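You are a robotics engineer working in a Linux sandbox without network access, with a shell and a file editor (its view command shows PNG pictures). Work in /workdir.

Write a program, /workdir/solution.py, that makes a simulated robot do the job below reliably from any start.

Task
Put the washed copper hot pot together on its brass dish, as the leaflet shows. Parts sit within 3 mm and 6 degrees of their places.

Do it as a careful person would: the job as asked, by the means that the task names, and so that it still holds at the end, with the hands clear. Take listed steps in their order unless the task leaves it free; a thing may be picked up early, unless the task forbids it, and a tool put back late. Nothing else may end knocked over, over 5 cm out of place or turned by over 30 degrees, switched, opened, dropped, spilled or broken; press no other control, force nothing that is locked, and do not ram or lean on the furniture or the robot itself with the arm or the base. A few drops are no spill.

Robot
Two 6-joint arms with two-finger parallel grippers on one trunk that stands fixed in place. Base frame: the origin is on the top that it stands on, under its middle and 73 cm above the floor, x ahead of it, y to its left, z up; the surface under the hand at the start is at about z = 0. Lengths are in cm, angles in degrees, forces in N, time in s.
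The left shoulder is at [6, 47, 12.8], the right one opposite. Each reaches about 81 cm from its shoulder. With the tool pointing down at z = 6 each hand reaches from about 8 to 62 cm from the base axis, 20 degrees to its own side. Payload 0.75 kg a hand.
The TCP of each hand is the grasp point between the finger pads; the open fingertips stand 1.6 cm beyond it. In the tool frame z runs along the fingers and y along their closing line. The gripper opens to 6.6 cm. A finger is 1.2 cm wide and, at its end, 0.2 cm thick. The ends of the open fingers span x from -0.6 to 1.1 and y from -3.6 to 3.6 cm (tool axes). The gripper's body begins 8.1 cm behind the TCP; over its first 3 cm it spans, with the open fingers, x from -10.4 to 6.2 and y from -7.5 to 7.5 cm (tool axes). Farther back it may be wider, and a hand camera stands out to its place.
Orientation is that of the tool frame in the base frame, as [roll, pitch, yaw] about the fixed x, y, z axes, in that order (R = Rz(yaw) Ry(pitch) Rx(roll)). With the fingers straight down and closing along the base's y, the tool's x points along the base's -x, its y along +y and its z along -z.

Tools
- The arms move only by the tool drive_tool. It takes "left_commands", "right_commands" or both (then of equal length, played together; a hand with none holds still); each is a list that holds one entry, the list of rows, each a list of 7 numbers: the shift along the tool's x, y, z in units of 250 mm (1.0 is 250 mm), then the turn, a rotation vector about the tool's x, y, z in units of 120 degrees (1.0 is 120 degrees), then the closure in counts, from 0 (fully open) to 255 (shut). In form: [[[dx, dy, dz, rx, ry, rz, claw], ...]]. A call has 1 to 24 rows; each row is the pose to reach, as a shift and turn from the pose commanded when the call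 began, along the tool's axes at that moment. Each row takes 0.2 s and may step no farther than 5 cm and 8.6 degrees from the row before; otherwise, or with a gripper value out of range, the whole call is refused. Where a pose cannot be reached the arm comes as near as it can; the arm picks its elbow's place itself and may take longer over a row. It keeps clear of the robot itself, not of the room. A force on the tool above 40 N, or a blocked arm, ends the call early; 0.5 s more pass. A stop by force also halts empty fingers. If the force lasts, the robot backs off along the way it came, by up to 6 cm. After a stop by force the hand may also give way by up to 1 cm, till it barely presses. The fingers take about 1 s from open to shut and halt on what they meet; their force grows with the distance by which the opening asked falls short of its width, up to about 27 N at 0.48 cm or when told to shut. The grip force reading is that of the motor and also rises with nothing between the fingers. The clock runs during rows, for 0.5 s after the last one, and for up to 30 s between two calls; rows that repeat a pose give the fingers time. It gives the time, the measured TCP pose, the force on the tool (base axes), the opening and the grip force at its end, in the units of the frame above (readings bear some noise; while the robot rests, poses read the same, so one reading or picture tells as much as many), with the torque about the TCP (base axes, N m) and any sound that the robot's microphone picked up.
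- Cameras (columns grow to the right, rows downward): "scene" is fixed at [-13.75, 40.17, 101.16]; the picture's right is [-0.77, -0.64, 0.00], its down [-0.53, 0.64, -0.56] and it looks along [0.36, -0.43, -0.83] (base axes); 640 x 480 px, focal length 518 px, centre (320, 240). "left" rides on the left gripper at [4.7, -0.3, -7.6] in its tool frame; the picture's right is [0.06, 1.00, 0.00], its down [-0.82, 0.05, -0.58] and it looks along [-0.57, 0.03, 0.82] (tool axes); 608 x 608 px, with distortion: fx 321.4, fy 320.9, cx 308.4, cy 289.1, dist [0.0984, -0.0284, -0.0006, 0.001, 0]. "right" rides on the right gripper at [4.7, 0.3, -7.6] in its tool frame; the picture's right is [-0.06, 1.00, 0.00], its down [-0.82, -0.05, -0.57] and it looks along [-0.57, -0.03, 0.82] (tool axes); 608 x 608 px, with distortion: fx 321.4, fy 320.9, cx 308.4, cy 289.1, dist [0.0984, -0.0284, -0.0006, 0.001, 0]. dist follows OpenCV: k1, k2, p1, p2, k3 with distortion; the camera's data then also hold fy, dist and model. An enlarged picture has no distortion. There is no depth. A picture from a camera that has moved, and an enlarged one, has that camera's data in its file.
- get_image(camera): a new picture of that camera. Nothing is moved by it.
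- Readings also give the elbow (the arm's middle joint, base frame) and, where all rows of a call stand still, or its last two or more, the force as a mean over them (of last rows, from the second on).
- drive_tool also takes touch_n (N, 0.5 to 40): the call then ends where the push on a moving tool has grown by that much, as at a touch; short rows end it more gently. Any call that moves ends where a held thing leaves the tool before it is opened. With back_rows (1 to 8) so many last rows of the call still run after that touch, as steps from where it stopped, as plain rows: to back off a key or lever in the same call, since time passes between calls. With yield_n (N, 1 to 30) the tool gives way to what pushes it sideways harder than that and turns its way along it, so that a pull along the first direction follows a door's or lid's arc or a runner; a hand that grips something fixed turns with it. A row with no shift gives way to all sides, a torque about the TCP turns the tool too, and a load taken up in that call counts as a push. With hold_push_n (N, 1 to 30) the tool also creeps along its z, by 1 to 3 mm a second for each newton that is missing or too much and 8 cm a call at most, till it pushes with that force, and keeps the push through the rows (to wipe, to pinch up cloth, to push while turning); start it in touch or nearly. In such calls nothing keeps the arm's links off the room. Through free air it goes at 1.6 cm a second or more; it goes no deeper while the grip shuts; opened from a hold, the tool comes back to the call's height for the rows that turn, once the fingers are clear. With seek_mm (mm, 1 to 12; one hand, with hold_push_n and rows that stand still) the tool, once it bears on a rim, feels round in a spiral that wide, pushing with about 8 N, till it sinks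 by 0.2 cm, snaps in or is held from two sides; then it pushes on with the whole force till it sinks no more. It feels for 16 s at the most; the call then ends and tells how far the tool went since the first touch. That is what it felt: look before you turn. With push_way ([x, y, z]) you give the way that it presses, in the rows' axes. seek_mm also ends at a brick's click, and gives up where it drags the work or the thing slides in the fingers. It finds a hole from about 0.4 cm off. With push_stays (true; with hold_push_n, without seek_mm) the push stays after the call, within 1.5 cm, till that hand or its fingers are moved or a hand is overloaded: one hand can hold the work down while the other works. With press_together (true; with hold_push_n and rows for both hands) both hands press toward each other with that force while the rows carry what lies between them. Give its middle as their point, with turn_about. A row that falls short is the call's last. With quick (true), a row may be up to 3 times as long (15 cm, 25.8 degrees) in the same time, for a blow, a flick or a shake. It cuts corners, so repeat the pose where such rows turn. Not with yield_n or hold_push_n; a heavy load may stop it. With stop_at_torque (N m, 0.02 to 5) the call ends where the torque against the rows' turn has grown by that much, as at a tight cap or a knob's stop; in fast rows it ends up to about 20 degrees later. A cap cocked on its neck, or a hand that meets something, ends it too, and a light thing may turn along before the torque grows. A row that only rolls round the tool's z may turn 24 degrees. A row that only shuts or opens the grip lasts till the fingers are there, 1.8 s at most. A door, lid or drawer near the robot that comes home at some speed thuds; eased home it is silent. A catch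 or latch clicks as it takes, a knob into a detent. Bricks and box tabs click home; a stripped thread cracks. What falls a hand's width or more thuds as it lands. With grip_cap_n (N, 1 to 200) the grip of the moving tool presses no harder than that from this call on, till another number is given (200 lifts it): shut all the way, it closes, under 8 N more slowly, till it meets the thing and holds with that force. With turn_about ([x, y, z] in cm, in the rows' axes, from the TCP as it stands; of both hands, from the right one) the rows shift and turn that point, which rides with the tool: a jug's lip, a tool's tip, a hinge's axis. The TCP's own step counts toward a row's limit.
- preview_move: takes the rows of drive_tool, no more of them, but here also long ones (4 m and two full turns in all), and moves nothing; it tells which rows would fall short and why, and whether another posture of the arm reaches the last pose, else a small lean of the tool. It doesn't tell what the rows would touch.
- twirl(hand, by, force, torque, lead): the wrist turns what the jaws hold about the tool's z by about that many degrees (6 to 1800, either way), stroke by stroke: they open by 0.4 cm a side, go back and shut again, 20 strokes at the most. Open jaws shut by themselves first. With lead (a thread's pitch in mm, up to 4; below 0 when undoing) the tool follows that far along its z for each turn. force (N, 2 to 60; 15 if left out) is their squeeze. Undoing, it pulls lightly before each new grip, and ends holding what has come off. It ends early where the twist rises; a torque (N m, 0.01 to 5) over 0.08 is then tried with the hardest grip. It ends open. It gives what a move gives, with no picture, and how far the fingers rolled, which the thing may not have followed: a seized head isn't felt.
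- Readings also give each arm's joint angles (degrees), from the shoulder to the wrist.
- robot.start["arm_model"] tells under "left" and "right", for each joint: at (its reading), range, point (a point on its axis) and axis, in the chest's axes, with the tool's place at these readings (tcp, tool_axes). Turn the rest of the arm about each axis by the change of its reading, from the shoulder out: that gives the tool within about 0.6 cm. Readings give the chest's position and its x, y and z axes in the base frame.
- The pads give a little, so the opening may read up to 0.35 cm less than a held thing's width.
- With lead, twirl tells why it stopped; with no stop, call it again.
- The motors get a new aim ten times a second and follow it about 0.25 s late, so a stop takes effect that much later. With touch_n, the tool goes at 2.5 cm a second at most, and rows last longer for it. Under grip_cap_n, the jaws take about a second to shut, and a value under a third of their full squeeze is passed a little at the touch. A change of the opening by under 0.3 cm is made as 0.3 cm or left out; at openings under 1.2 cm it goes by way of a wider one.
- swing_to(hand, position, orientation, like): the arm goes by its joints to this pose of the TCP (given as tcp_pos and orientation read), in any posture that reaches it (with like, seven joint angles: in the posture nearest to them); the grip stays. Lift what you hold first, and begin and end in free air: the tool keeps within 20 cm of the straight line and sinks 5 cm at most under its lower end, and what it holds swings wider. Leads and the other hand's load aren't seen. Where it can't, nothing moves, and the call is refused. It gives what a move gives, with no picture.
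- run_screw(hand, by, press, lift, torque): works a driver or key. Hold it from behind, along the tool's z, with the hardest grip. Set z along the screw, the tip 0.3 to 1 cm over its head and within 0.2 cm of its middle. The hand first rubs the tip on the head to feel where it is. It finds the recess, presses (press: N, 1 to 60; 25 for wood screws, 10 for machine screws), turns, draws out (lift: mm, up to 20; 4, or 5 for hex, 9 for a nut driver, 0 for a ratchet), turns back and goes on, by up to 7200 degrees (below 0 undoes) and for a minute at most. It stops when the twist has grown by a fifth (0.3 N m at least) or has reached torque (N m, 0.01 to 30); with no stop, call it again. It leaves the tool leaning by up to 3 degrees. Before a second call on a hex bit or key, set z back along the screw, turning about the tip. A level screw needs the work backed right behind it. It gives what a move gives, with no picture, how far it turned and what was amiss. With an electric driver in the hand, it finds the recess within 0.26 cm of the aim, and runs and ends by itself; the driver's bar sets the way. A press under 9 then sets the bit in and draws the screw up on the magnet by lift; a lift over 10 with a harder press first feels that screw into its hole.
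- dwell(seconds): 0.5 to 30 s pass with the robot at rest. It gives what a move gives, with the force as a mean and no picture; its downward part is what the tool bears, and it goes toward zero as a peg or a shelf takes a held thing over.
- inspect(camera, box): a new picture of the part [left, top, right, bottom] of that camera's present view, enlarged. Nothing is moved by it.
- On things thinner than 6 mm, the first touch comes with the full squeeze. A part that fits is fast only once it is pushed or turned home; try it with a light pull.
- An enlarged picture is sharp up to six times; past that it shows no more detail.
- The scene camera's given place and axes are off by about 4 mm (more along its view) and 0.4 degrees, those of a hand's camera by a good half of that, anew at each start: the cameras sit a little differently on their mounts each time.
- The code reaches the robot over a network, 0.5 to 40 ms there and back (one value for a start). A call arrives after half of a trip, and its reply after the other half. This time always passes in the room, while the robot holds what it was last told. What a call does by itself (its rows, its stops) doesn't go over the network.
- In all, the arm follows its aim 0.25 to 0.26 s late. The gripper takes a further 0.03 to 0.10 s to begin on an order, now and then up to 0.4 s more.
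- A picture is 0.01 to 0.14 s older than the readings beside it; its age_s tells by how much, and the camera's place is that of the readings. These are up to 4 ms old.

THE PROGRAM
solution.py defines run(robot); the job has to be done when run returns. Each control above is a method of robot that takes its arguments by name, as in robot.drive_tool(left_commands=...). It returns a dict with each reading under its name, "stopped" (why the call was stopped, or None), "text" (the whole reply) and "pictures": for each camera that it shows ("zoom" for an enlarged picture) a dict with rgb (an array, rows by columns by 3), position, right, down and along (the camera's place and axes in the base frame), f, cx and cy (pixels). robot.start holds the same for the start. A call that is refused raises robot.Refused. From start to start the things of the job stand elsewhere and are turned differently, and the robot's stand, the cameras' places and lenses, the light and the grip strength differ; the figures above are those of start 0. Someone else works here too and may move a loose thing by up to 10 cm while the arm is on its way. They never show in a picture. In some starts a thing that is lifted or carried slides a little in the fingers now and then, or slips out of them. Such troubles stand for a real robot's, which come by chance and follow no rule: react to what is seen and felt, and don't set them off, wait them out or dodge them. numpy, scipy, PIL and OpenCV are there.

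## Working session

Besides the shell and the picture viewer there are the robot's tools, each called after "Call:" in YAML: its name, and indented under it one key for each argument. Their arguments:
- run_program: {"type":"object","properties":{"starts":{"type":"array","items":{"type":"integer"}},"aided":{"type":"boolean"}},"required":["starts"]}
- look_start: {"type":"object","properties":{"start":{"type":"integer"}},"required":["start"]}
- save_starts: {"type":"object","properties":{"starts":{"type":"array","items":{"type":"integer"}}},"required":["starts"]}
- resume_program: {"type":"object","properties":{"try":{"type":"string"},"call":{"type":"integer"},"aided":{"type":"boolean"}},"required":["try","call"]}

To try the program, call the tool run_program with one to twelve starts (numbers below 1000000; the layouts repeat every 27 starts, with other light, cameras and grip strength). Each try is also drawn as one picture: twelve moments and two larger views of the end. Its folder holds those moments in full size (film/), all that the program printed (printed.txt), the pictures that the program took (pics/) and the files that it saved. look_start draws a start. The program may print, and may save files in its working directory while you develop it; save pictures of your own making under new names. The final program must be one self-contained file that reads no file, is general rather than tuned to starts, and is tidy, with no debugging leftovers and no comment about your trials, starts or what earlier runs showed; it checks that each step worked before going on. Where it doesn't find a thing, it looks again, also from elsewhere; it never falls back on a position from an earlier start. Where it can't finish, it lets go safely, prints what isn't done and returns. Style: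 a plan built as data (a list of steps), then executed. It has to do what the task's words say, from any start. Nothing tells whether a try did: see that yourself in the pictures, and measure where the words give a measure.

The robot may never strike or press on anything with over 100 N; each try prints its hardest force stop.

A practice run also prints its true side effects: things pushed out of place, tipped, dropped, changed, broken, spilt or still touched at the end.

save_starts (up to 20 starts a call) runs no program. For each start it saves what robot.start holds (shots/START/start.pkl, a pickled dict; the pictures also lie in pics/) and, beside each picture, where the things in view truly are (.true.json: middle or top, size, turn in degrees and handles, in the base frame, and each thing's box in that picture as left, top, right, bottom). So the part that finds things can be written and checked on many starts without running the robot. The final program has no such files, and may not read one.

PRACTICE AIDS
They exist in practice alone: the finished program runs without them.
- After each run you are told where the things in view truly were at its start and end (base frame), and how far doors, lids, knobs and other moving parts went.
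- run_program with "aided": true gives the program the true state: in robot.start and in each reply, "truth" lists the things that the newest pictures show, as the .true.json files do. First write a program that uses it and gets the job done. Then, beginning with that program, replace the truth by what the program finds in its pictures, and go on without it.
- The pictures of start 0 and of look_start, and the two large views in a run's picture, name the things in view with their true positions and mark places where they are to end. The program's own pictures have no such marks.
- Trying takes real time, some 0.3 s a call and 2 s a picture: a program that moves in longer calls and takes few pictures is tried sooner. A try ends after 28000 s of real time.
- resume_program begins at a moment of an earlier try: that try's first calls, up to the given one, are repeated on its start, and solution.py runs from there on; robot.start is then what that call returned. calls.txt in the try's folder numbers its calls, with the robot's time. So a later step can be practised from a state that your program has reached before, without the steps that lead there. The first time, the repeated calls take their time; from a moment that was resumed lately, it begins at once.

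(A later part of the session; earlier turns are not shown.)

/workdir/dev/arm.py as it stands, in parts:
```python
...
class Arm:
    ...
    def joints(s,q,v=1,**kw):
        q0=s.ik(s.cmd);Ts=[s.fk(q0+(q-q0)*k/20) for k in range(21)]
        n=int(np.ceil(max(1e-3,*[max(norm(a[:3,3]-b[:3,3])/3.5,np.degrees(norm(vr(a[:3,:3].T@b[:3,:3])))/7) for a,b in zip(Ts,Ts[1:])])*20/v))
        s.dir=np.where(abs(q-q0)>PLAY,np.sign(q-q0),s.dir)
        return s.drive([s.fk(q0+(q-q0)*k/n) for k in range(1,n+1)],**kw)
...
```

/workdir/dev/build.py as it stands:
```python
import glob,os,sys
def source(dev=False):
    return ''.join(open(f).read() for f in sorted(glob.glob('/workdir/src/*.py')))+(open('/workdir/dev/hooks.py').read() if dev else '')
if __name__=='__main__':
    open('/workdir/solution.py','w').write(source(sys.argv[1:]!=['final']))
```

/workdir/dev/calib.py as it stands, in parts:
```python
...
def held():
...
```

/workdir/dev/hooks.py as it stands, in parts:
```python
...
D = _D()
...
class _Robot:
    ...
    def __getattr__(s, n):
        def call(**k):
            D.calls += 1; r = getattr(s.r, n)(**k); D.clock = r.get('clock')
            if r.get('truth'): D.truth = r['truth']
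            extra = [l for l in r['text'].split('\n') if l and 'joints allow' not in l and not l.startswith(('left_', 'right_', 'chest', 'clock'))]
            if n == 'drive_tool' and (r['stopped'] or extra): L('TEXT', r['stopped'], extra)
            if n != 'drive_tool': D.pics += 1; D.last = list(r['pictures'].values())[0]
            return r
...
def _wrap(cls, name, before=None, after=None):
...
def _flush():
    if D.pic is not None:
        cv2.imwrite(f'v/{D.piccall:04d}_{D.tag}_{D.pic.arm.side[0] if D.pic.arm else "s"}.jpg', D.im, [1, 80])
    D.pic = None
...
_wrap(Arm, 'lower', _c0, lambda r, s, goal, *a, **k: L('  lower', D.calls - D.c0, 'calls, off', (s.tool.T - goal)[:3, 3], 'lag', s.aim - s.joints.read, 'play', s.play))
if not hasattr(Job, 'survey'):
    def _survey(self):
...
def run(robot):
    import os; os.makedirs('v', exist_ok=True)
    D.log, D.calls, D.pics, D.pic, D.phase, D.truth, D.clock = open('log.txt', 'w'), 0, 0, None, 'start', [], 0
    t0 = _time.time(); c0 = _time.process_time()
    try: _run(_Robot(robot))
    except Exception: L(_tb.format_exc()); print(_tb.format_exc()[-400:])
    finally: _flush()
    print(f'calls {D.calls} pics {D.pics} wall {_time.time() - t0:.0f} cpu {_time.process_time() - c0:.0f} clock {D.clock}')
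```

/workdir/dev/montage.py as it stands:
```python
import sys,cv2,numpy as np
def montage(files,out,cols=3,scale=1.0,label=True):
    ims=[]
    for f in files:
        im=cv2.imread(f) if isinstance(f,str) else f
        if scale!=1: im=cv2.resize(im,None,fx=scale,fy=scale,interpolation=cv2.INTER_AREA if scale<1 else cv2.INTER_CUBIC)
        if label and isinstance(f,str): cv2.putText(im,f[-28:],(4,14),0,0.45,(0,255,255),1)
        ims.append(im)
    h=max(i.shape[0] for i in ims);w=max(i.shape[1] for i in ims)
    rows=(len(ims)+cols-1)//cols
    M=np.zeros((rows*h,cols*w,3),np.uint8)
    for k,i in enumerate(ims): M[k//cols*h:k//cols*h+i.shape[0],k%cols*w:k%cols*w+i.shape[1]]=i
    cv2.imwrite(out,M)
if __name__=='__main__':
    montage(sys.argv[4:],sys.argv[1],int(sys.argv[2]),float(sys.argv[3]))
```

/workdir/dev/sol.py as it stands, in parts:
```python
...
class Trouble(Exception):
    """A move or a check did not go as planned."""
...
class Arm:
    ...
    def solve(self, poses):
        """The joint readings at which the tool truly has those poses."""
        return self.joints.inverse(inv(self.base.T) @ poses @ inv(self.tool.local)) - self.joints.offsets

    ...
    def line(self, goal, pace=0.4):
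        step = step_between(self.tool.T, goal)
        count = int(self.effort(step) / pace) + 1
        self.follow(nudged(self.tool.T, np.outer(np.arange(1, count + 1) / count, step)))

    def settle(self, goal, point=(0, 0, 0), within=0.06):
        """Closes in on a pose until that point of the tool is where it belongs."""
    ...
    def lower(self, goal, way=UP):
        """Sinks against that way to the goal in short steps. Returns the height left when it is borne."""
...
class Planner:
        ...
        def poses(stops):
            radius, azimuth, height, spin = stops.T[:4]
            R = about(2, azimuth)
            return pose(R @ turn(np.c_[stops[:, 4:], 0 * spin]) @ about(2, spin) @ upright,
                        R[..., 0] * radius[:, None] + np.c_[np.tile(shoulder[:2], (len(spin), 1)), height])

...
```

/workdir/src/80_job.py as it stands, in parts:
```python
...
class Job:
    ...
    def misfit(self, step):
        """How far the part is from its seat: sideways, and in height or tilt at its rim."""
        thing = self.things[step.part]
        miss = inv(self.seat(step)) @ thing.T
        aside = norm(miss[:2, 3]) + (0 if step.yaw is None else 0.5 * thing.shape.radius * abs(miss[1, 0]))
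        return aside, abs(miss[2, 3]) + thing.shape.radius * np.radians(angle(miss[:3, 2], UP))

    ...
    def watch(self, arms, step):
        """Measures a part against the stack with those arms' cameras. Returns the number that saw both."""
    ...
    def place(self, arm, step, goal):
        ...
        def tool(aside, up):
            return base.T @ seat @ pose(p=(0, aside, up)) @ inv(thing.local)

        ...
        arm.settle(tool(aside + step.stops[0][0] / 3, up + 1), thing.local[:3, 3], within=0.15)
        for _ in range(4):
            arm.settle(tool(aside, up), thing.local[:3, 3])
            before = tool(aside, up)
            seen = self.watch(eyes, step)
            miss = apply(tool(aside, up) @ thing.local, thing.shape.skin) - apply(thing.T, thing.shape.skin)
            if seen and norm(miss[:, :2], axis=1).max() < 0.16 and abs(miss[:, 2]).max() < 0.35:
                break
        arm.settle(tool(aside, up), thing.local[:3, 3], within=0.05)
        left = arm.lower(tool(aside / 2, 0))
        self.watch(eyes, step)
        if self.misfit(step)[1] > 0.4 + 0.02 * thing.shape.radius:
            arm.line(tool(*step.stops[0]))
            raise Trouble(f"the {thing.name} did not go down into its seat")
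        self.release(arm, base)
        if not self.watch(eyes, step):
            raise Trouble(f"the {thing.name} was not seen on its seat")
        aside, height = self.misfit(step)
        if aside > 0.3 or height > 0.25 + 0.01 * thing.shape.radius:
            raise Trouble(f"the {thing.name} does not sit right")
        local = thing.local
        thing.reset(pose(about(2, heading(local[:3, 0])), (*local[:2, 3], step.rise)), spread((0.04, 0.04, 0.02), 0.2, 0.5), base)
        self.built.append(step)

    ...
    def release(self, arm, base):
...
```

```bash
cd /workdir && cut -c1-210 runs/014_start3/log.txt | head -190; ls runs/014_start3/v
```

```text
[0]    fit l fingers OK  0.93/120 step [-0.1  -0.19 -0.43] [-0.   0.1 -0.2] chi 2.4 sd 0.20
[0]    fit r fingers OK  0.94/120 step [ 0.12  0.25 -0.03] [-0.1  0.   0.1] chi 1.6 sd 0.20
[0]   route left 21 to [27.   46.99 25.81] zmax 25.8 q [  0. -17. 100.   0.  97.  -0.]
[2]   route right 12 to [ 27.   -47.01  25.81] zmax 25.8 q [  0. -17. 100.   0.  97.  -0.]
[4]   route left 20 to [24.33 10.65 21.94] zmax 25.7 q [-63.   4.  93.   0.  56.   3.]
[6]    fit l dish OK  0.51/963 step [-1.39 -0.63  0.69] [-3.7  2.7  3.4] chi 2.4 sd 1.68
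[6]    fit l pot OK  0.50/494 step [ 0.27  0.62 -0.29] [0.7 0.7 1.3] chi 1.2 sd 0.80
[6]    fit l grate OK  0.79/132 step [-0.55 -0.02 -0.09] [0.5 0.7 0.2] chi 1.0 sd 0.56
[6]    fit l pipe OK  0.52/38 step [-0.63  0.49 -0.09] [-0.2 -0.5 -0.4] chi 1.4 sd 0.55
[6]    fit l damper OK  0.43/96 step [-0.63  0.43 -0.36] [-1.7 -0.4 -0.5] chi 1.5 sd 0.67
[6]   route left 20 to [27.   46.99 25.81] zmax 25.8 q [  1. -18. 100.  -3.  97.  -2.]
[7]   route right 18 to [ 23.94 -14.13  22.16] zmax 25.6 q [61. -3. 99. -0. 57. -3.]
[9]    fit r dish OK  0.54/964 step [0.3  0.41 0.46] [ 2.3 -0.7 -0.7] chi 2.0 sd 1.63
[9]    fit r lid 2 OK  0.80/43 step [ 1.27 -0.17 -0.36] [ 2.2  2.5 -1.2] chi 2.0 sd 0.85
[9]    fit r lid 1 OK  0.49/199 step [ 0.54 -0.41 -0.37] [1.5 0.8 0.3] chi 1.5 sd 0.59
[9]    fit r grate OK  0.77/129 step [ 0.03  0.44 -0.08] [-0.8 -0.4 -0.7] chi 1.7 sd 0.26
[9]    fit r pedestal OK  0.49/324 step [0.41 0.12 0.04] [ 0.3 -0.1 -0. ] chi 0.8 sd 0.51
[9]    fit r pan OK  0.64/121 step [0.03 0.09 0.2 ] [ 0.1  2.3 -0. ] chi 0.9 sd 0.51
[9]   route right 19 to [ 27.   -47.01  25.81] zmax 25.8 q [  1. -18. 101.  -1.  96.   4.]
[10] PICK pan left lean -10 [17.61  8.45  0.78] tilt 14 q [-76.  26.  98.   2.  51.  81.] t 26.6
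[10]   route left 40 to [16.81  8.4  14.  ] zmax 25.7 q [-76.  17.  88.   1.  70.  82.]
[13]    fit l pan OK  0.56/386 step [-0.29 -0.11 -0.35] [ 0.  -0.7  0. ] chi 1.2 sd 0.41
[13]    fit l grate OK  0.74/108 step [-0.12 -0.18 -0.03] [ 0.1  0.1 -0.2] chi 1.0 sd 0.25
[13]    fit l pipe BAD 0.00/0 step [0. 0. 0.] [0. 0. 0.] chi 0.0 sd 0.31
[15]   settle 2 calls, off [ 0.1  -0.04 -0.15] 0.4 lag [ 0.13  0.56  0.   -0.72  0.28  0.2 ]
[16]    fit l pan OK  0.44/482 step [ 0.05 -0.08 -0.  ] [-0.3 -0.3 -0.1] chi 0.4 sd 0.25
[16]   settle 0 calls, off [ 0.07  0.02 -0.15] 0.4 lag [ 0.13  0.56  0.   -0.72  0.28  0.2 ]
[20]   lower 4 calls, off [-0.01 -0.    0.02] lag [ 0.26  0.51 -0.4  -1.    0.12  0.59] play [0.09 0.51 0.24 0.06 0.17 0.09]
[20]   settle 0 calls, off [-0.01 -0.    0.02] 0.3 lag [ 0.26  0.51 -0.4  -1.    0.12  0.59]
[21]   grip 0 -> 4.96
[22] PLACE pan left
[22]   route left 42 to [30.89 -1.9   7.43] zmax 8.9 q [-63.  45.  58.  -2.  65.  -7.]
[25]   route right 28 to [ 34.63 -15.47  17.15] zmax 25.8 q [ 32.  17.  92.  40.  65. -90.]
[28]    fit r dish OK  0.50/759 step [0.63 0.09 0.21] [ 0.1 -0.1 -0.8] chi 1.6 sd 0.46
[28]    fit r pan OK  0.52/373 step [-0.6   0.36 -0.23] [-0.5 -0.5  0.1] chi 2.0 sd 0.37
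[29]    fit l dish OK  0.46/453 step [-0.03  0.13 -0.15] [0.5 0.5 0.1] chi 1.5 sd 0.18
[29]    fit l pan OK  0.42/454 step [ 0.05  0.   -0.02] [-0.2  0.1  0. ] chi 0.9 sd 0.11
[29]   watch 2 rel [-0.5   0.05  3.29] tilt 1.2 yaw 120.1 sd [0.03 0.04 0.03] misfit [0.5  3.35]
[30]   settle 1 calls, off [ 0.03  0.13 -0.21] 0.5 lag [ 0.1   0.55 -0.78 -0.53  0.46  0.36]
[31]   settle 1 calls, off [-0.02 -0.09  0.2 ] 0.2 lag [ 0.16  0.41  0.36 -0.52 -0.53  0.57]
[36]   settle 5 calls, off [ 0.01  0.02 -0.03] 0.1 lag [-0.05 -1.24 -0.57 -0.21 -0.07  0.36]
[37]    fit r dish OK  0.50/718 step [-0.01  0.01 -0.  ] [-0.1  0.  -0. ] chi 0.3 sd 0.08
[37]    fit r pan OK  0.53/384 step [-0.08  0.1   0.06] [-0.3 -0.1  0. ] chi 0.9 sd 0.20
[38]    fit l dish OK  0.45/430 step [-0.    0.06  0.06] [0.1 0.4 0. ] chi 1.2 sd 0.10
[38]    fit l pan OK  0.41/452 step [ 0.03 -0.14  0.09] [ 0.1 -0.1  0. ] chi 1.7 sd 0.08
[38]   watch 2 rel [-0.   -0.05  1.14] tilt 0.2 yaw 120.1 sd [0.02 0.03 0.03] misfit [0.05 1.15]
[46]   settle 8 calls, off [ 0.06 -0.02 -0.05] 0.4 lag [ 0.16  0.02  0.42 -0.41 -0.11  0.06]
[50]   lower 4 calls, off [-0.02 -0.06 -0.08] lag [-0.03  0.26  0.31 -0.09 -0.16 -0.19] play [0.09 0.5  0.31 0.04 0.19 0.14]
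[51]    fit r dish OK  0.49/689 step [-0.   -0.01 -0.  ] [-0.1  0.  -0. ] chi 0.2 sd 0.07
[51]    fit r pan OK  0.46/311 step [-0.03  0.15 -0.08] [-0.1  0.1  0. ] chi 0.7 sd 0.19
[52]    fit l dish OK  0.48/393 step [-0.01  0.   -0.02] [0.  0.2 0. ] chi 0.5 sd 0.09
[52]    fit l pan OK  0.35/453 step [ 0.01 -0.06  0.01] [ 0.1 -0.2  0. ] chi 0.8 sd 0.08
[52]   watch 2 rel [-0.   -0.04 -0.05] tilt 0.2 yaw 120.1 sd [0.02 0.03 0.03] misfit [0.04 0.06]
[52]   release
[53]   grip 6.6 -> 6.56
[57]   grip 6.6 -> 6.56
[58]    fit r dish OK  0.51/759 step [ 0.01 -0.01 -0.01] [-0. -0. -0.] chi 0.3 sd 0.07
[58]    fit r pan OK  0.52/396 step [-0.04  0.15 -0.12] [ 0.1  0.  -0. ] chi 0.7 sd 0.22
[59]    fit l dish OK  0.47/597 step [0.03 0.03 0.02] [0.1 0.1 0. ] chi 0.6 sd 0.10
[59]    fit l pan OK  0.44/483 step [ 0.04 -0.08 -0.  ] [-0.2 -0.2 -0. ] chi 0.8 sd 0.11
[59]   watch 2 rel [ 0.   -0.04 -0.06] tilt 0.1 yaw 120.1 sd [0.02 0.03 0.03] misfit [0.04 0.06]
[59] PICK grate right lean -10 [16.95 -1.82  0.54] tilt 15 q [ 80.  39.  78.  -6.  60. -95.] t None
[59]   route left 29 to [27.   46.99 25.81] zmax 25.8 q [  2. -17. 100.  -4.  97.  -0.]
[61]   route right 21 to [16.26 -1.83 14.  ] zmax 16.7 q [ 80.  32.  67.  -6.  79. -97.]
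[64]    fit r grate OK  0.75/160 step [-0.05  0.14 -0.28] [-0.4 -1.3 -0.2] chi 1.1 sd 0.35
[64]    fit r pipe OK  0.58/341 step [0.19 0.41 0.41] [0.  0.4 0.1] chi 1.4 sd 0.33
[66]   settle 2 calls, off [ 0.09  0.04 -0.06] 0.3 lag [ 0.16 -1.    0.6   0.92 -0.32 -0.37]
[67]    fit r grate OK  0.66/181 step [-0.04  0.04 -0.05] [ 0.4 -0.7  0.1] chi 0.5 sd 0.24
[68]   settle 1 calls, off [-0.08 -0.06 -0.17] 0.6 lag [ 0.09 -1.27  0.71  0.69 -0.6  -0.27]
[71]   lower 3 calls, off [-0.01 -0.01 -0.01] lag [ 0.21  0.2   0.38  0.88 -0.24 -0.4 ] play [0.11 0.51 0.24 0.09 0.17 0.09]
[71]   settle 0 calls, off [-0.01 -0.01 -0.01] 0.1 lag [ 0.21  0.2   0.38  0.88 -0.24 -0.4 ]
[72]   grip 0 -> 5.47
[73] PLACE grate right
[73]   route right 50 to [30.89 -1.71  8.58] zmax 10.3 q [62. 39. 67. -1. 63.  4.]
[76]   route left 25 to [20.51  4.63 13.83] zmax 24.0 q [-86.  15. 105.  57.  44. -92.]
[79]    fit l pan OK  0.49/381 step [-0.01 -0.13  0.03] [0.1 0.5 0. ] chi 1.2 sd 0.33
[79]    fit l dish OK  0.42/361 step [-0.01  0.03  0.07] [0.2 0.3 0. ] chi 1.5 sd 0.10
[79]    fit l grate OK  0.66/184 step [ 0.24 -0.03  0.  ] [ 1.5 -1.3 -0. ] chi 0.9 sd 0.32
[80]    fit r pan OK  0.42/232 step [ 0.06  0.02 -0.05] [ 0.4 -0.4 -0. ] chi 1.0 sd 0.18
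[80]    fit r dish OK  0.41/220 step [ 0.01  0.01 -0.06] [-0.3  0.1  0. ] chi 0.9 sd 0.07
[80]    fit r grate OK  0.69/157 step [ 0.02  0.   -0.07] [-0.1  0.5  0. ] chi 1.3 sd 0.10
[80]   watch 2 rel [-0.15 -0.27  3.43] tilt 2.2 yaw 15.0 sd [0.03 0.03 0.03] misfit [0.31 3.53]
[82]   settle 2 calls, off [-0.01 -0.08 -0.12] 0.5 lag [ 0.07  0.09 -0.76  0.65  0.04 -0.09]
[84]   settle 2 calls, off [ 0.06  0.06 -0.04] 0.3 lag [ 0.22  0.05  0.39  0.23 -0.12  0.  ]
[85]   settle 1 calls, off [-0.02 -0.03  0.08] 0.2 lag [ 0.22  0.11  0.48  0.21 -0.36  0.12]
[86]    fit l pan OK  0.33/237 step [ 0.01 -0.02 -0.01] [0.1 0.3 0. ] chi 0.7 sd 0.12
[86]    fit l dish OK  0.36/240 step [-0.02  0.02  0.03] [0.1 0.2 0. ] chi 0.9 sd 0.06
[86]    fit l grate OK  0.64/165 step [0.06 0.06 0.22] [ 0.2 -0.2 -0. ] chi 1.6 sd 0.18
[87]    fit r pan OK  0.40/108 step [0.02 0.02 0.21] [-0.3  0.2 -0. ] chi 2.2 sd 0.10
[87]    fit r dish OK  0.44/257 step [-0.06 -0.07  0.07] [-0.6  0.3 -0. ] chi 2.6 sd 0.05
[87]    fit r grate OK  0.70/152 step [-0.1   0.09 -0.07] [ 0.3  0.1 -0. ] chi 2.7 sd 0.07
[87]   watch 2 rel [ 0.07 -0.04  1.53] tilt 0.3 yaw 15.0 sd [0.02 0.02 0.02] misfit [0.08 1.54]
[89]   settle 2 calls, off [ 0.01  0.04 -0.03] 0.2 lag [-0.06  0.04 -0.36  0.29 -0.38  0.18]
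[94]   lower 5 calls, off [-0.04  0.    0.01] lag [-0.06  0.32 -0.59  0.77  0.27 -0.  ] play [0.08 0.58 0.34 0.04 0.15 0.1 ]
[95]    fit l pan OK  0.75/34 step [-0.03  0.05  0.03] [-0.  0. -0.] chi 0.6 sd 0.12
[95]    fit l dish OK  0.34/169 step [-0.05  0.01 -0.03] [0.2 0.2 0. ] chi 1.9 sd 0.05
[95]    fit l grate OK  0.65/124 step [ 0.01  0.02 -0.02] [-0.1 -0.1  0. ] chi 0.3 sd 0.16
[96]    fit r pan OK  0.41/48 step [0.06 0.   0.07] [-0.1  0.  -0. ] chi 1.3 sd 0.09
[96]    fit r dish OK  0.46/97 step [-0.02 -0.05 -0.03] [-0.5  0.3  0. ] chi 2.3 sd 0.05
[96]    fit r grate OK  0.67/156 step [ 0.02 -0.02 -0.06] [ 0.3  0.2 -0. ] chi 1.2 sd 0.07
[96]   watch 2 rel [ 0.01 -0.01 -0.01] tilt 0.1 yaw 14.8 sd [0.02 0.02 0.03] misfit [0.02 0.02]
[96]   release
[97]   grip 6.6 -> 6.56
[101]   grip 6.6 -> 6.56
[102]    fit l pan OK  0.71/36 step [-0.  0.  0.] [-0.  0. -0.] chi 0.1 sd 0.12
[102]    fit l dish OK  0.38/181 step [-0.02 -0.01 -0.02] [0.2 0.2 0. ] chi 1.3 sd 0.05
[102]    fit l grate OK  0.70/175 step [ 0.03 -0.   -0.  ] [-0.2 -0.5 -0. ] chi 0.3 sd 0.21
[103]    fit r pan OK  0.40/40 step [0.02 0.05 0.01] [ 0. -0.  0.] chi 0.6 sd 0.11
[103]    fit r dish OK  0.44/103 step [ 0.   -0.06 -0.  ] [-0.3  0.2  0. ] chi 2.0 sd 0.06
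[103]    fit r grate OK  0.70/177 step [ 0.01  0.01 -0.06] [0.2 0.2 0. ] chi 1.0 sd 0.10
[103]   watch 2 rel [-0.   -0.02 -0.02] tilt 0.3 yaw 14.8 sd [0.02 0.02 0.03] misfit [0.02 0.03]
[103] PICK pedestal left lean -10 [36.6  17.75  0.87] tilt 1 q [-37.  24.  94.  -4.  51.   2.] t None
[103]   route right 28 to [ 27.   -47.01  25.81] zmax 25.8 q [  0. -17. 100.  -0.  96.   3.]
[105]   route left 12 to [39.31 20.49 14.  ] zmax 14.0 q [-37.  19.  86.  -4.  64.   2.]
[107]    fit l pedestal OK  0.54/607 step [0.1  0.25 0.12] [-1.3  0.6 -0. ] chi 1.2 sd 0.36
[109]   settle 2 calls, off [-0.02 -0.04 -0.2 ] 0.4 lag [ 0.18 -0.72  0.01  0.19  0.14 -0.22]
[110]    fit l pedestal OK  0.47/628 step [-0.    0.08 -0.05] [ 0.2  0.1 -0. ] chi 0.5 sd 0.21
[111]   grip 2.0 -> 1.95
[111]   settle 0 calls, off [ 0.01 -0.03 -0.19] 0.2 lag [-0.01 -0.65 -0.17  0.4   0.36 -0.16]
[115]   lower 4 calls, off [-0.08  0.06  0.04] lag [ 0.08  0.42  0.03  0.44 -0.16 -0.11] play [0.09 0.5  0.32 0.04 0.2  0.14]
[115]   settle 0 calls, off [-0.08  0.06  0.04] 0.7 lag [ 0.08  0.42  0.03  0.44 -0.16 -0.11]
[116]   grip 0 -> 0.35
[117] PLACE pedestal left
[117]   route left 20 to [33.6   0.89 12.63] zmax 14.0 q [-59.  41.  55.  -1.  73. -18.]
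[118]   route right 21 to [20.19 -8.04 12.21] zmax 24.6 q [ 88.  13. 112. -65.  43. 101.]
[121]    fit r dish OK  0.54/689 step [-0.17 -0.17 -0.15] [-0.3  0.1  0.2] chi 0.9 sd 0.28
[121]    fit r pedestal OK  0.64/489 step [-0.27  0.06 -0.42] [ 0.6 -0.8  0. ] chi 1.8 sd 0.30
[122]    fit l dish OK  0.57/247 step [ 0.01  0.08 -0.12] [ 0.4 -0.   0. ] chi 1.1 sd 0.16
[122]    fit l pedestal OK  0.55/382 step [0.02 0.08 0.1 ] [-0.8  0.3  0. ] chi 1.9 sd 0.10
[122]   watch 2 rel [-0.15 -0.    5.64] tilt 1.3 yaw -59.6 sd [0.05 0.04 0.04] misfit [0.15 5.73]
[124]   settle 2 calls, off [0.05 0.04 0.03] 0.3 lag [-0.06 -0.93 -0.25 -0.54 -0.11  0.19]
[126]   settle 2 calls, off [-0.07  0.   -0.13] 0.3 lag [ 0.08  0.11  0.21  0.23 -0.19 -0.13]
[134]   settle 8 calls, off [-0.1   0.08  0.03] 0.3 lag [ 0.06 -1.   -0.15  0.15  0.06 -0.38]
[135]    fit r dish OK  0.49/519 step [-0.03 -0.01  0.02] [-0.1  0.   0. ] chi 0.5 sd 0.07
[135]    fit r pedestal OK  0.49/519 step [-0.03 -0.14  0.15] [ 0.6 -0.4  0. ] chi 1.3 sd 0.18
[136]    fit l dish OK  0.48/162 step [ 0.02 -0.06  0.1 ] [0.1 0.3 0. ] chi 1.4 sd 0.10
[136]    fit l pedestal OK  0.50/341 step [-0.04  0.05  0.07] [-0.8  0.3  0. ] chi 1.8 sd 0.07
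[136]   watch 2 rel [-0.09 -0.01  1.26] tilt 0.4 yaw -60.0 sd [0.03 0.03 0.03] misfit [0.09 1.29]
[139]   settle 3 calls, off [-0.01  0.04 -0.12] 0.5 lag [-0.03 -1.42 -0.61 -0.09  0.11  0.14]
[143]   lower 4 calls, off [0.09 0.01 0.58] lag [ 0.15  0.42 -0.08 -0.21  0.06  0.15] play [0.05 0.52 0.23 0.04 0.1  0.07]
[144]    fit r dish OK  0.49/508 step [-0.01 -0.01  0.03] [-0.2  0.   0. ] chi 0.8 sd 0.07
[144]    fit r pedestal OK  0.49/524 step [ 0.04 -0.01  0.03] [ 0.3 -0.3  0. ] chi 0.5 sd 0.15
[145]    fit l dish OK  0.48/155 step [ 0.01 -0.02  0.01] [0.  0.3 0. ] chi 0.8 sd 0.09
[145]    fit l pedestal OK  0.50/337 step [-0.01  0.09  0.01] [-0.6  0.1 -0. ] chi 1.8 sd 0.07
[145]   watch 2 rel [0.15 0.   0.59] tilt 0.4 yaw -59.6 sd [0.03 0.03 0.03] misfit [0.15 0.62]
[146] TROUBLE in place the pedestal did not go down into its seat
[146] Traceback (most recent call last):
  File "solution.py", line 1370, in run
    try: _run(_Robot(robot))
         ~~~~^^^^^^^^^^^^^^^
  File "solution.py", line 1273, in run
    job.assemble(step)
    ~~~~~~~~~~~~^^^^^^
  File "solution.py", line 1265, in assemble
    return self.place(arm, step, goal)
           ~~~~~~~~~~^^^^^^^^^^^^^^^^^
  File "solution.py", line 1306, in g
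    try: r = f(*a, **k)
             ~^^^^^^^^^
  File "solution.py", line 1216, in place
    raise Trouble(f"the {thing.name} did not go down into its seat")
<run_path>.Trouble: the pedestal did not go down into its seat

0000_start_l.jpg
0000_start_r.jpg
0006_start_l.jpg
0009_start_r.jpg
0013_pickpan_l.jpg
0016_pickpan_l.jpg
0028_placepan_r.jpg
0029_placepan_l.jpg
0037_placepan_r.jpg
0038_placepan_l.jpg
0051_placepan_r.jpg
0052_placepan_l.jpg
0058_placepan_r.jpg
0059_placepan_l.jpg
0064_pickgrate_r.jpg
0067_pickgrate_r.jpg
0079_placegrate_l.jpg
0080_placegrate_r.jpg
0086_placegrate_l.jpg
0087_placegrate_r.jpg
0095_placegrate_l.jpg
0096_placegrate_r.jpg
0102_placegrate_l.jpg
0103_placegrate_r.jpg
0107_pickpedestal_l.jpg
0110_pickpedestal_l.jpg
0121_placepedestal_r.jpg
0122_placepedestal_l.jpg
0135_placepedestal_r.jpg
0136_placepedestal_l.jpg
0144_placepedestal_r.jpg
0145_placepedestal_l.jpg
```

```bash
cd /workdir && python3 dev/montage.py dev/m1.png 2 1 runs/014_start3/v/0135* runs/014_start3/v/0136* runs/014_start3/v/0144* runs/014_start3/v/0145*; ls runs/014_start3 runs/014_start3/pics | head -30; sed -n 138,146p runs/014_start3/calls.txt | cut -c1-250
```

```text
runs/014_start3:
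calls.txt
film
film.png
log.txt
pics
printed.txt
solution.py
v

runs/014_start3/pics:
000_left.json
000_left.png
000_right.json
000_right.png
000_scene.json
000_scene.png
005_scene.json
005_scene.png
007_left.json
007_left.png
011_right.json
011_right.png
017_left.json
017_left.png
020_left.json
020_left.png
036_zoom.json
036_zoom.png
037_left.json
138 174.8 s drive_tool
139 175.5 s drive_tool
140 176.2 s drive_tool
141 176.9 s drive_tool
142 177.6 s drive_tool
143 178.3 s drive_tool
144 178.3 s inspect
145 178.5 s get_image
146 180.1 s drive_tool
```

View /workdir/dev/m1.png

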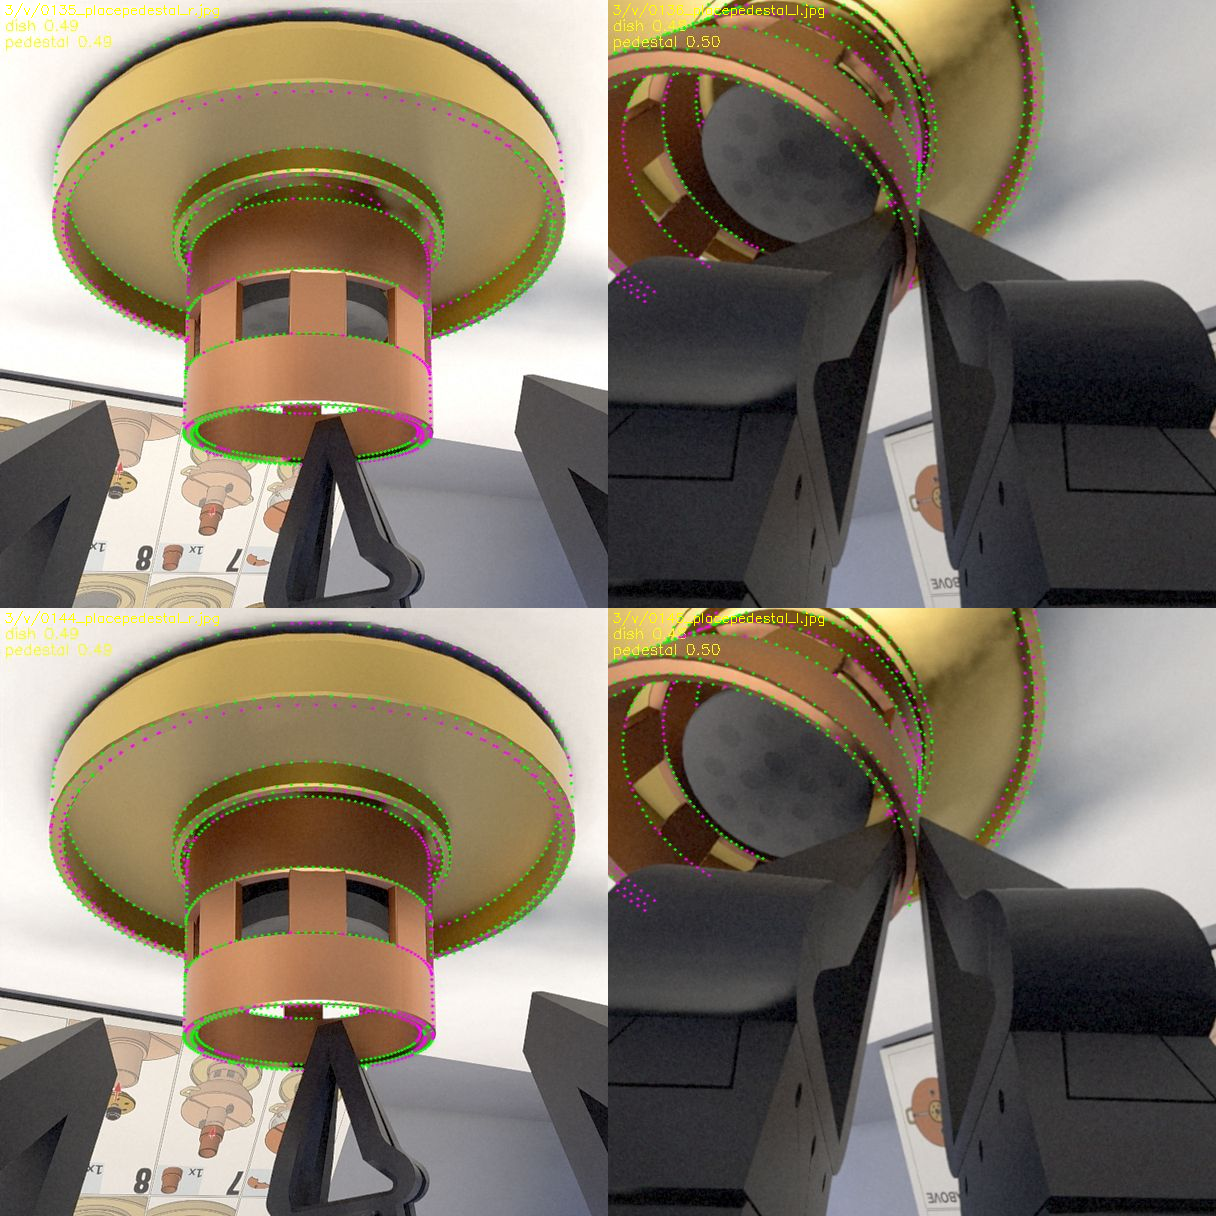

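```bash
cd /workdir && python3 - <<'E'
import re
p='dev/hooks.py';s=open(p).read()
s=s.replace("if not hasattr(Job, 'survey'):","""def _f0(s, poses): D.f0 = (s.joints.read.copy(), s.aim.copy(), s.solve(poses[-1]), len(poses), s.play.copy())
def _f1(r, s, poses):
    q0, a0, g, n, play = D.f0
    D.jl.append(dict(call=D.calls, side=s.side, held=s.held.name if s.held else None, q0=q0, a0=a0, g=g, n=n, play=play, q=s.joints.read.copy(), a=s.aim.copy(), force=D.force))
_wrap(Arm, 'follow', _f0, _f1)
if not hasattr(Job, 'survey'):""")
s=s.replace("D.clock = r.get('clock')","D.clock = r.get('clock', D.clock); D.force = [r.get(a + '_wrist_force') for a in ('left', 'right')]")
s=s.replace("t0 = _time.time(); c0","D.jl = []; t0 = _time.time(); c0")
s=s.replace("finally: _flush()","finally: _flush(); _pickle.dump(D.jl, open('joints.pkl', 'wb'))")
s=s.replace("print(_tb.format_exc()[-400:])","print(_tb.format_exc()[-200:])")
open(p,'w').write(s)
p='src/80_job.py';s=open(p).read()
old=s[s.index("        arm.settle(tool(aside, up), thing.local[:3, 3], within=0.05)"):s.index("        self.release(arm, base)")]
new='''        arm.settle(tool(aside, up), thing.local[:3, 3], within=0.05)
        for _ in range(5):
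            left = arm.lower(tool(aside / 2, 0))
            self.watch(eyes, step)
            if self.misfit(step)[1] < 0.3 + 0.02 * thing.shape.radius:
                break
        else:
            arm.line(tool(*step.stops[0]))
            raise Trouble(f"the {thing.name} did not go down into its seat")
'''
s=s.replace(old,new);open(p,'w').write(s)
E
python3 dev/build.py
```

```text
(no output)
```

Call:
run_program:
  starts: [3,5]
  aided: true

```text
start 3: the program ran to its end; ended at 519 s after 454 calls; force stops 0; side effects: none; picture: runs/015_start3/film.png
truly, at the start (base frame, cm): brass dish middle [30.9, -1.8, 1.7], turned 0.0 degrees; ash pan middle [17.2, 8.5, 1.9], turned 18.0 degrees; charcoal grate middle [16.7, -1.9, 1.3], turned -104.0 degrees; copper pedestal middle [36.7, 17.9, 3.8], turned -57.0 degrees; copper pot middle [40.2, -26.2, 5.8], turned -90.0 degrees; half lid middle [36.6, 42.3, 2.3], turned -87.0 degrees; half lid middle [19.7, 33.3, 2.3], turned -122.0 degrees; chimney pipe middle [16.5, -13.9, 3.8], turned -125.0 degrees; damper middle [26.2, -45.6, 2.4], turned -42.0 degrees; white prep board middle [35.6, -0.7, 0.4], turned -90.0 degrees; hot pot leaflet middle [65.7, -1.2, 13.3], turned -92.0 degrees
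truly, at the end (base frame, cm): brass dish middle [30.9, -1.8, 1.7], turned 0.0 degrees; ash pan middle [30.9, -1.8, 2.7], turned 121.0 degrees; charcoal grate middle [30.8, -1.8, 4.1], turned 135.0 degrees; copper pedestal middle [30.9, -1.8, 4.4], turned -62.0 degrees; copper pot middle [30.9, -1.8, 11.6], turned -104.0 degrees; half lid middle [35.2, -3.0, 13.3], turned -105.0 degrees; half lid middle [26.7, -0.8, 13.3], turned 76.0 degrees; chimney pipe middle [30.9, -1.8, 17.7], turned 149.0 degrees; damper middle [30.9, -1.8, 21.8], turned -110.0 degrees
calls 454 pics 93 wall 278 cpu 19 clock 518.5

start 5: the program ran to its end; ended at 80 s after 62 calls; force stops 0; side effects: none; picture: runs/015_start5/film.png
truly, at the start (base frame, cm): brass dish middle [35.5, 9.1, 1.7], turned -118.0 degrees; ash pan middle [11.6, 13.6, 1.3], turned -5.0 degrees; charcoal grate middle [15.0, -29.9, 1.2], turned 85.0 degrees; copper pedestal middle [29.8, 28.7, 3.8], turned 11.0 degrees; copper pot middle [38.9, -16.8, 5.8], turned -90.0 degrees; half lid middle [47.9, 46.9, 2.3], turned 174.0 degrees; half lid middle [23.1, 50.9, 2.3], turned 79.0 degrees; chimney pipe middle [24.5, -29.3, 4.1], turned -179.0 degrees; damper middle [20.2, -13.6, 2.4], turned -92.0 degrees; white prep board middle [34.5, 8.8, 0.4], turned -90.0 degrees; hot pot leaflet middle [65.0, 8.5, 13.3], turned -88.0 degrees
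truly, at the end (base frame, cm): brass dish middle [35.5, 9.1, 1.7], turned -118.0 degrees; ash pan middle [35.5, 9.1, 2.7], turned 32.0 degrees; charcoal grate middle [15.0, -29.9, 1.2], turned 85.0 degrees; copper pedestal middle [29.8, 28.7, 3.8], turned 11.0 degrees; copper pot middle [38.9, -16.8, 5.8], turned -90.0 degrees; half lid middle [47.9, 46.9, 2.3], turned 174.0 degrees; half lid middle [23.1, 50.9, 2.3], turned 79.0 degrees; chimney pipe middle [24.5, -29.3, 4.1], turned -179.0 degrees; damper middle [20.2, -13.6, 2.4], turned -92.0 degrees
g
    try: r = f(*a, **k)
             ~^^^^^^^^^
  File "solution.py", line 1152, in pick
    raise Trouble(f"the {thing.name} is not where it was")
<run_path>.Trouble: the grate is not where it was

calls 62 pics 14 wall 36 cpu 2 clock 80.5
```

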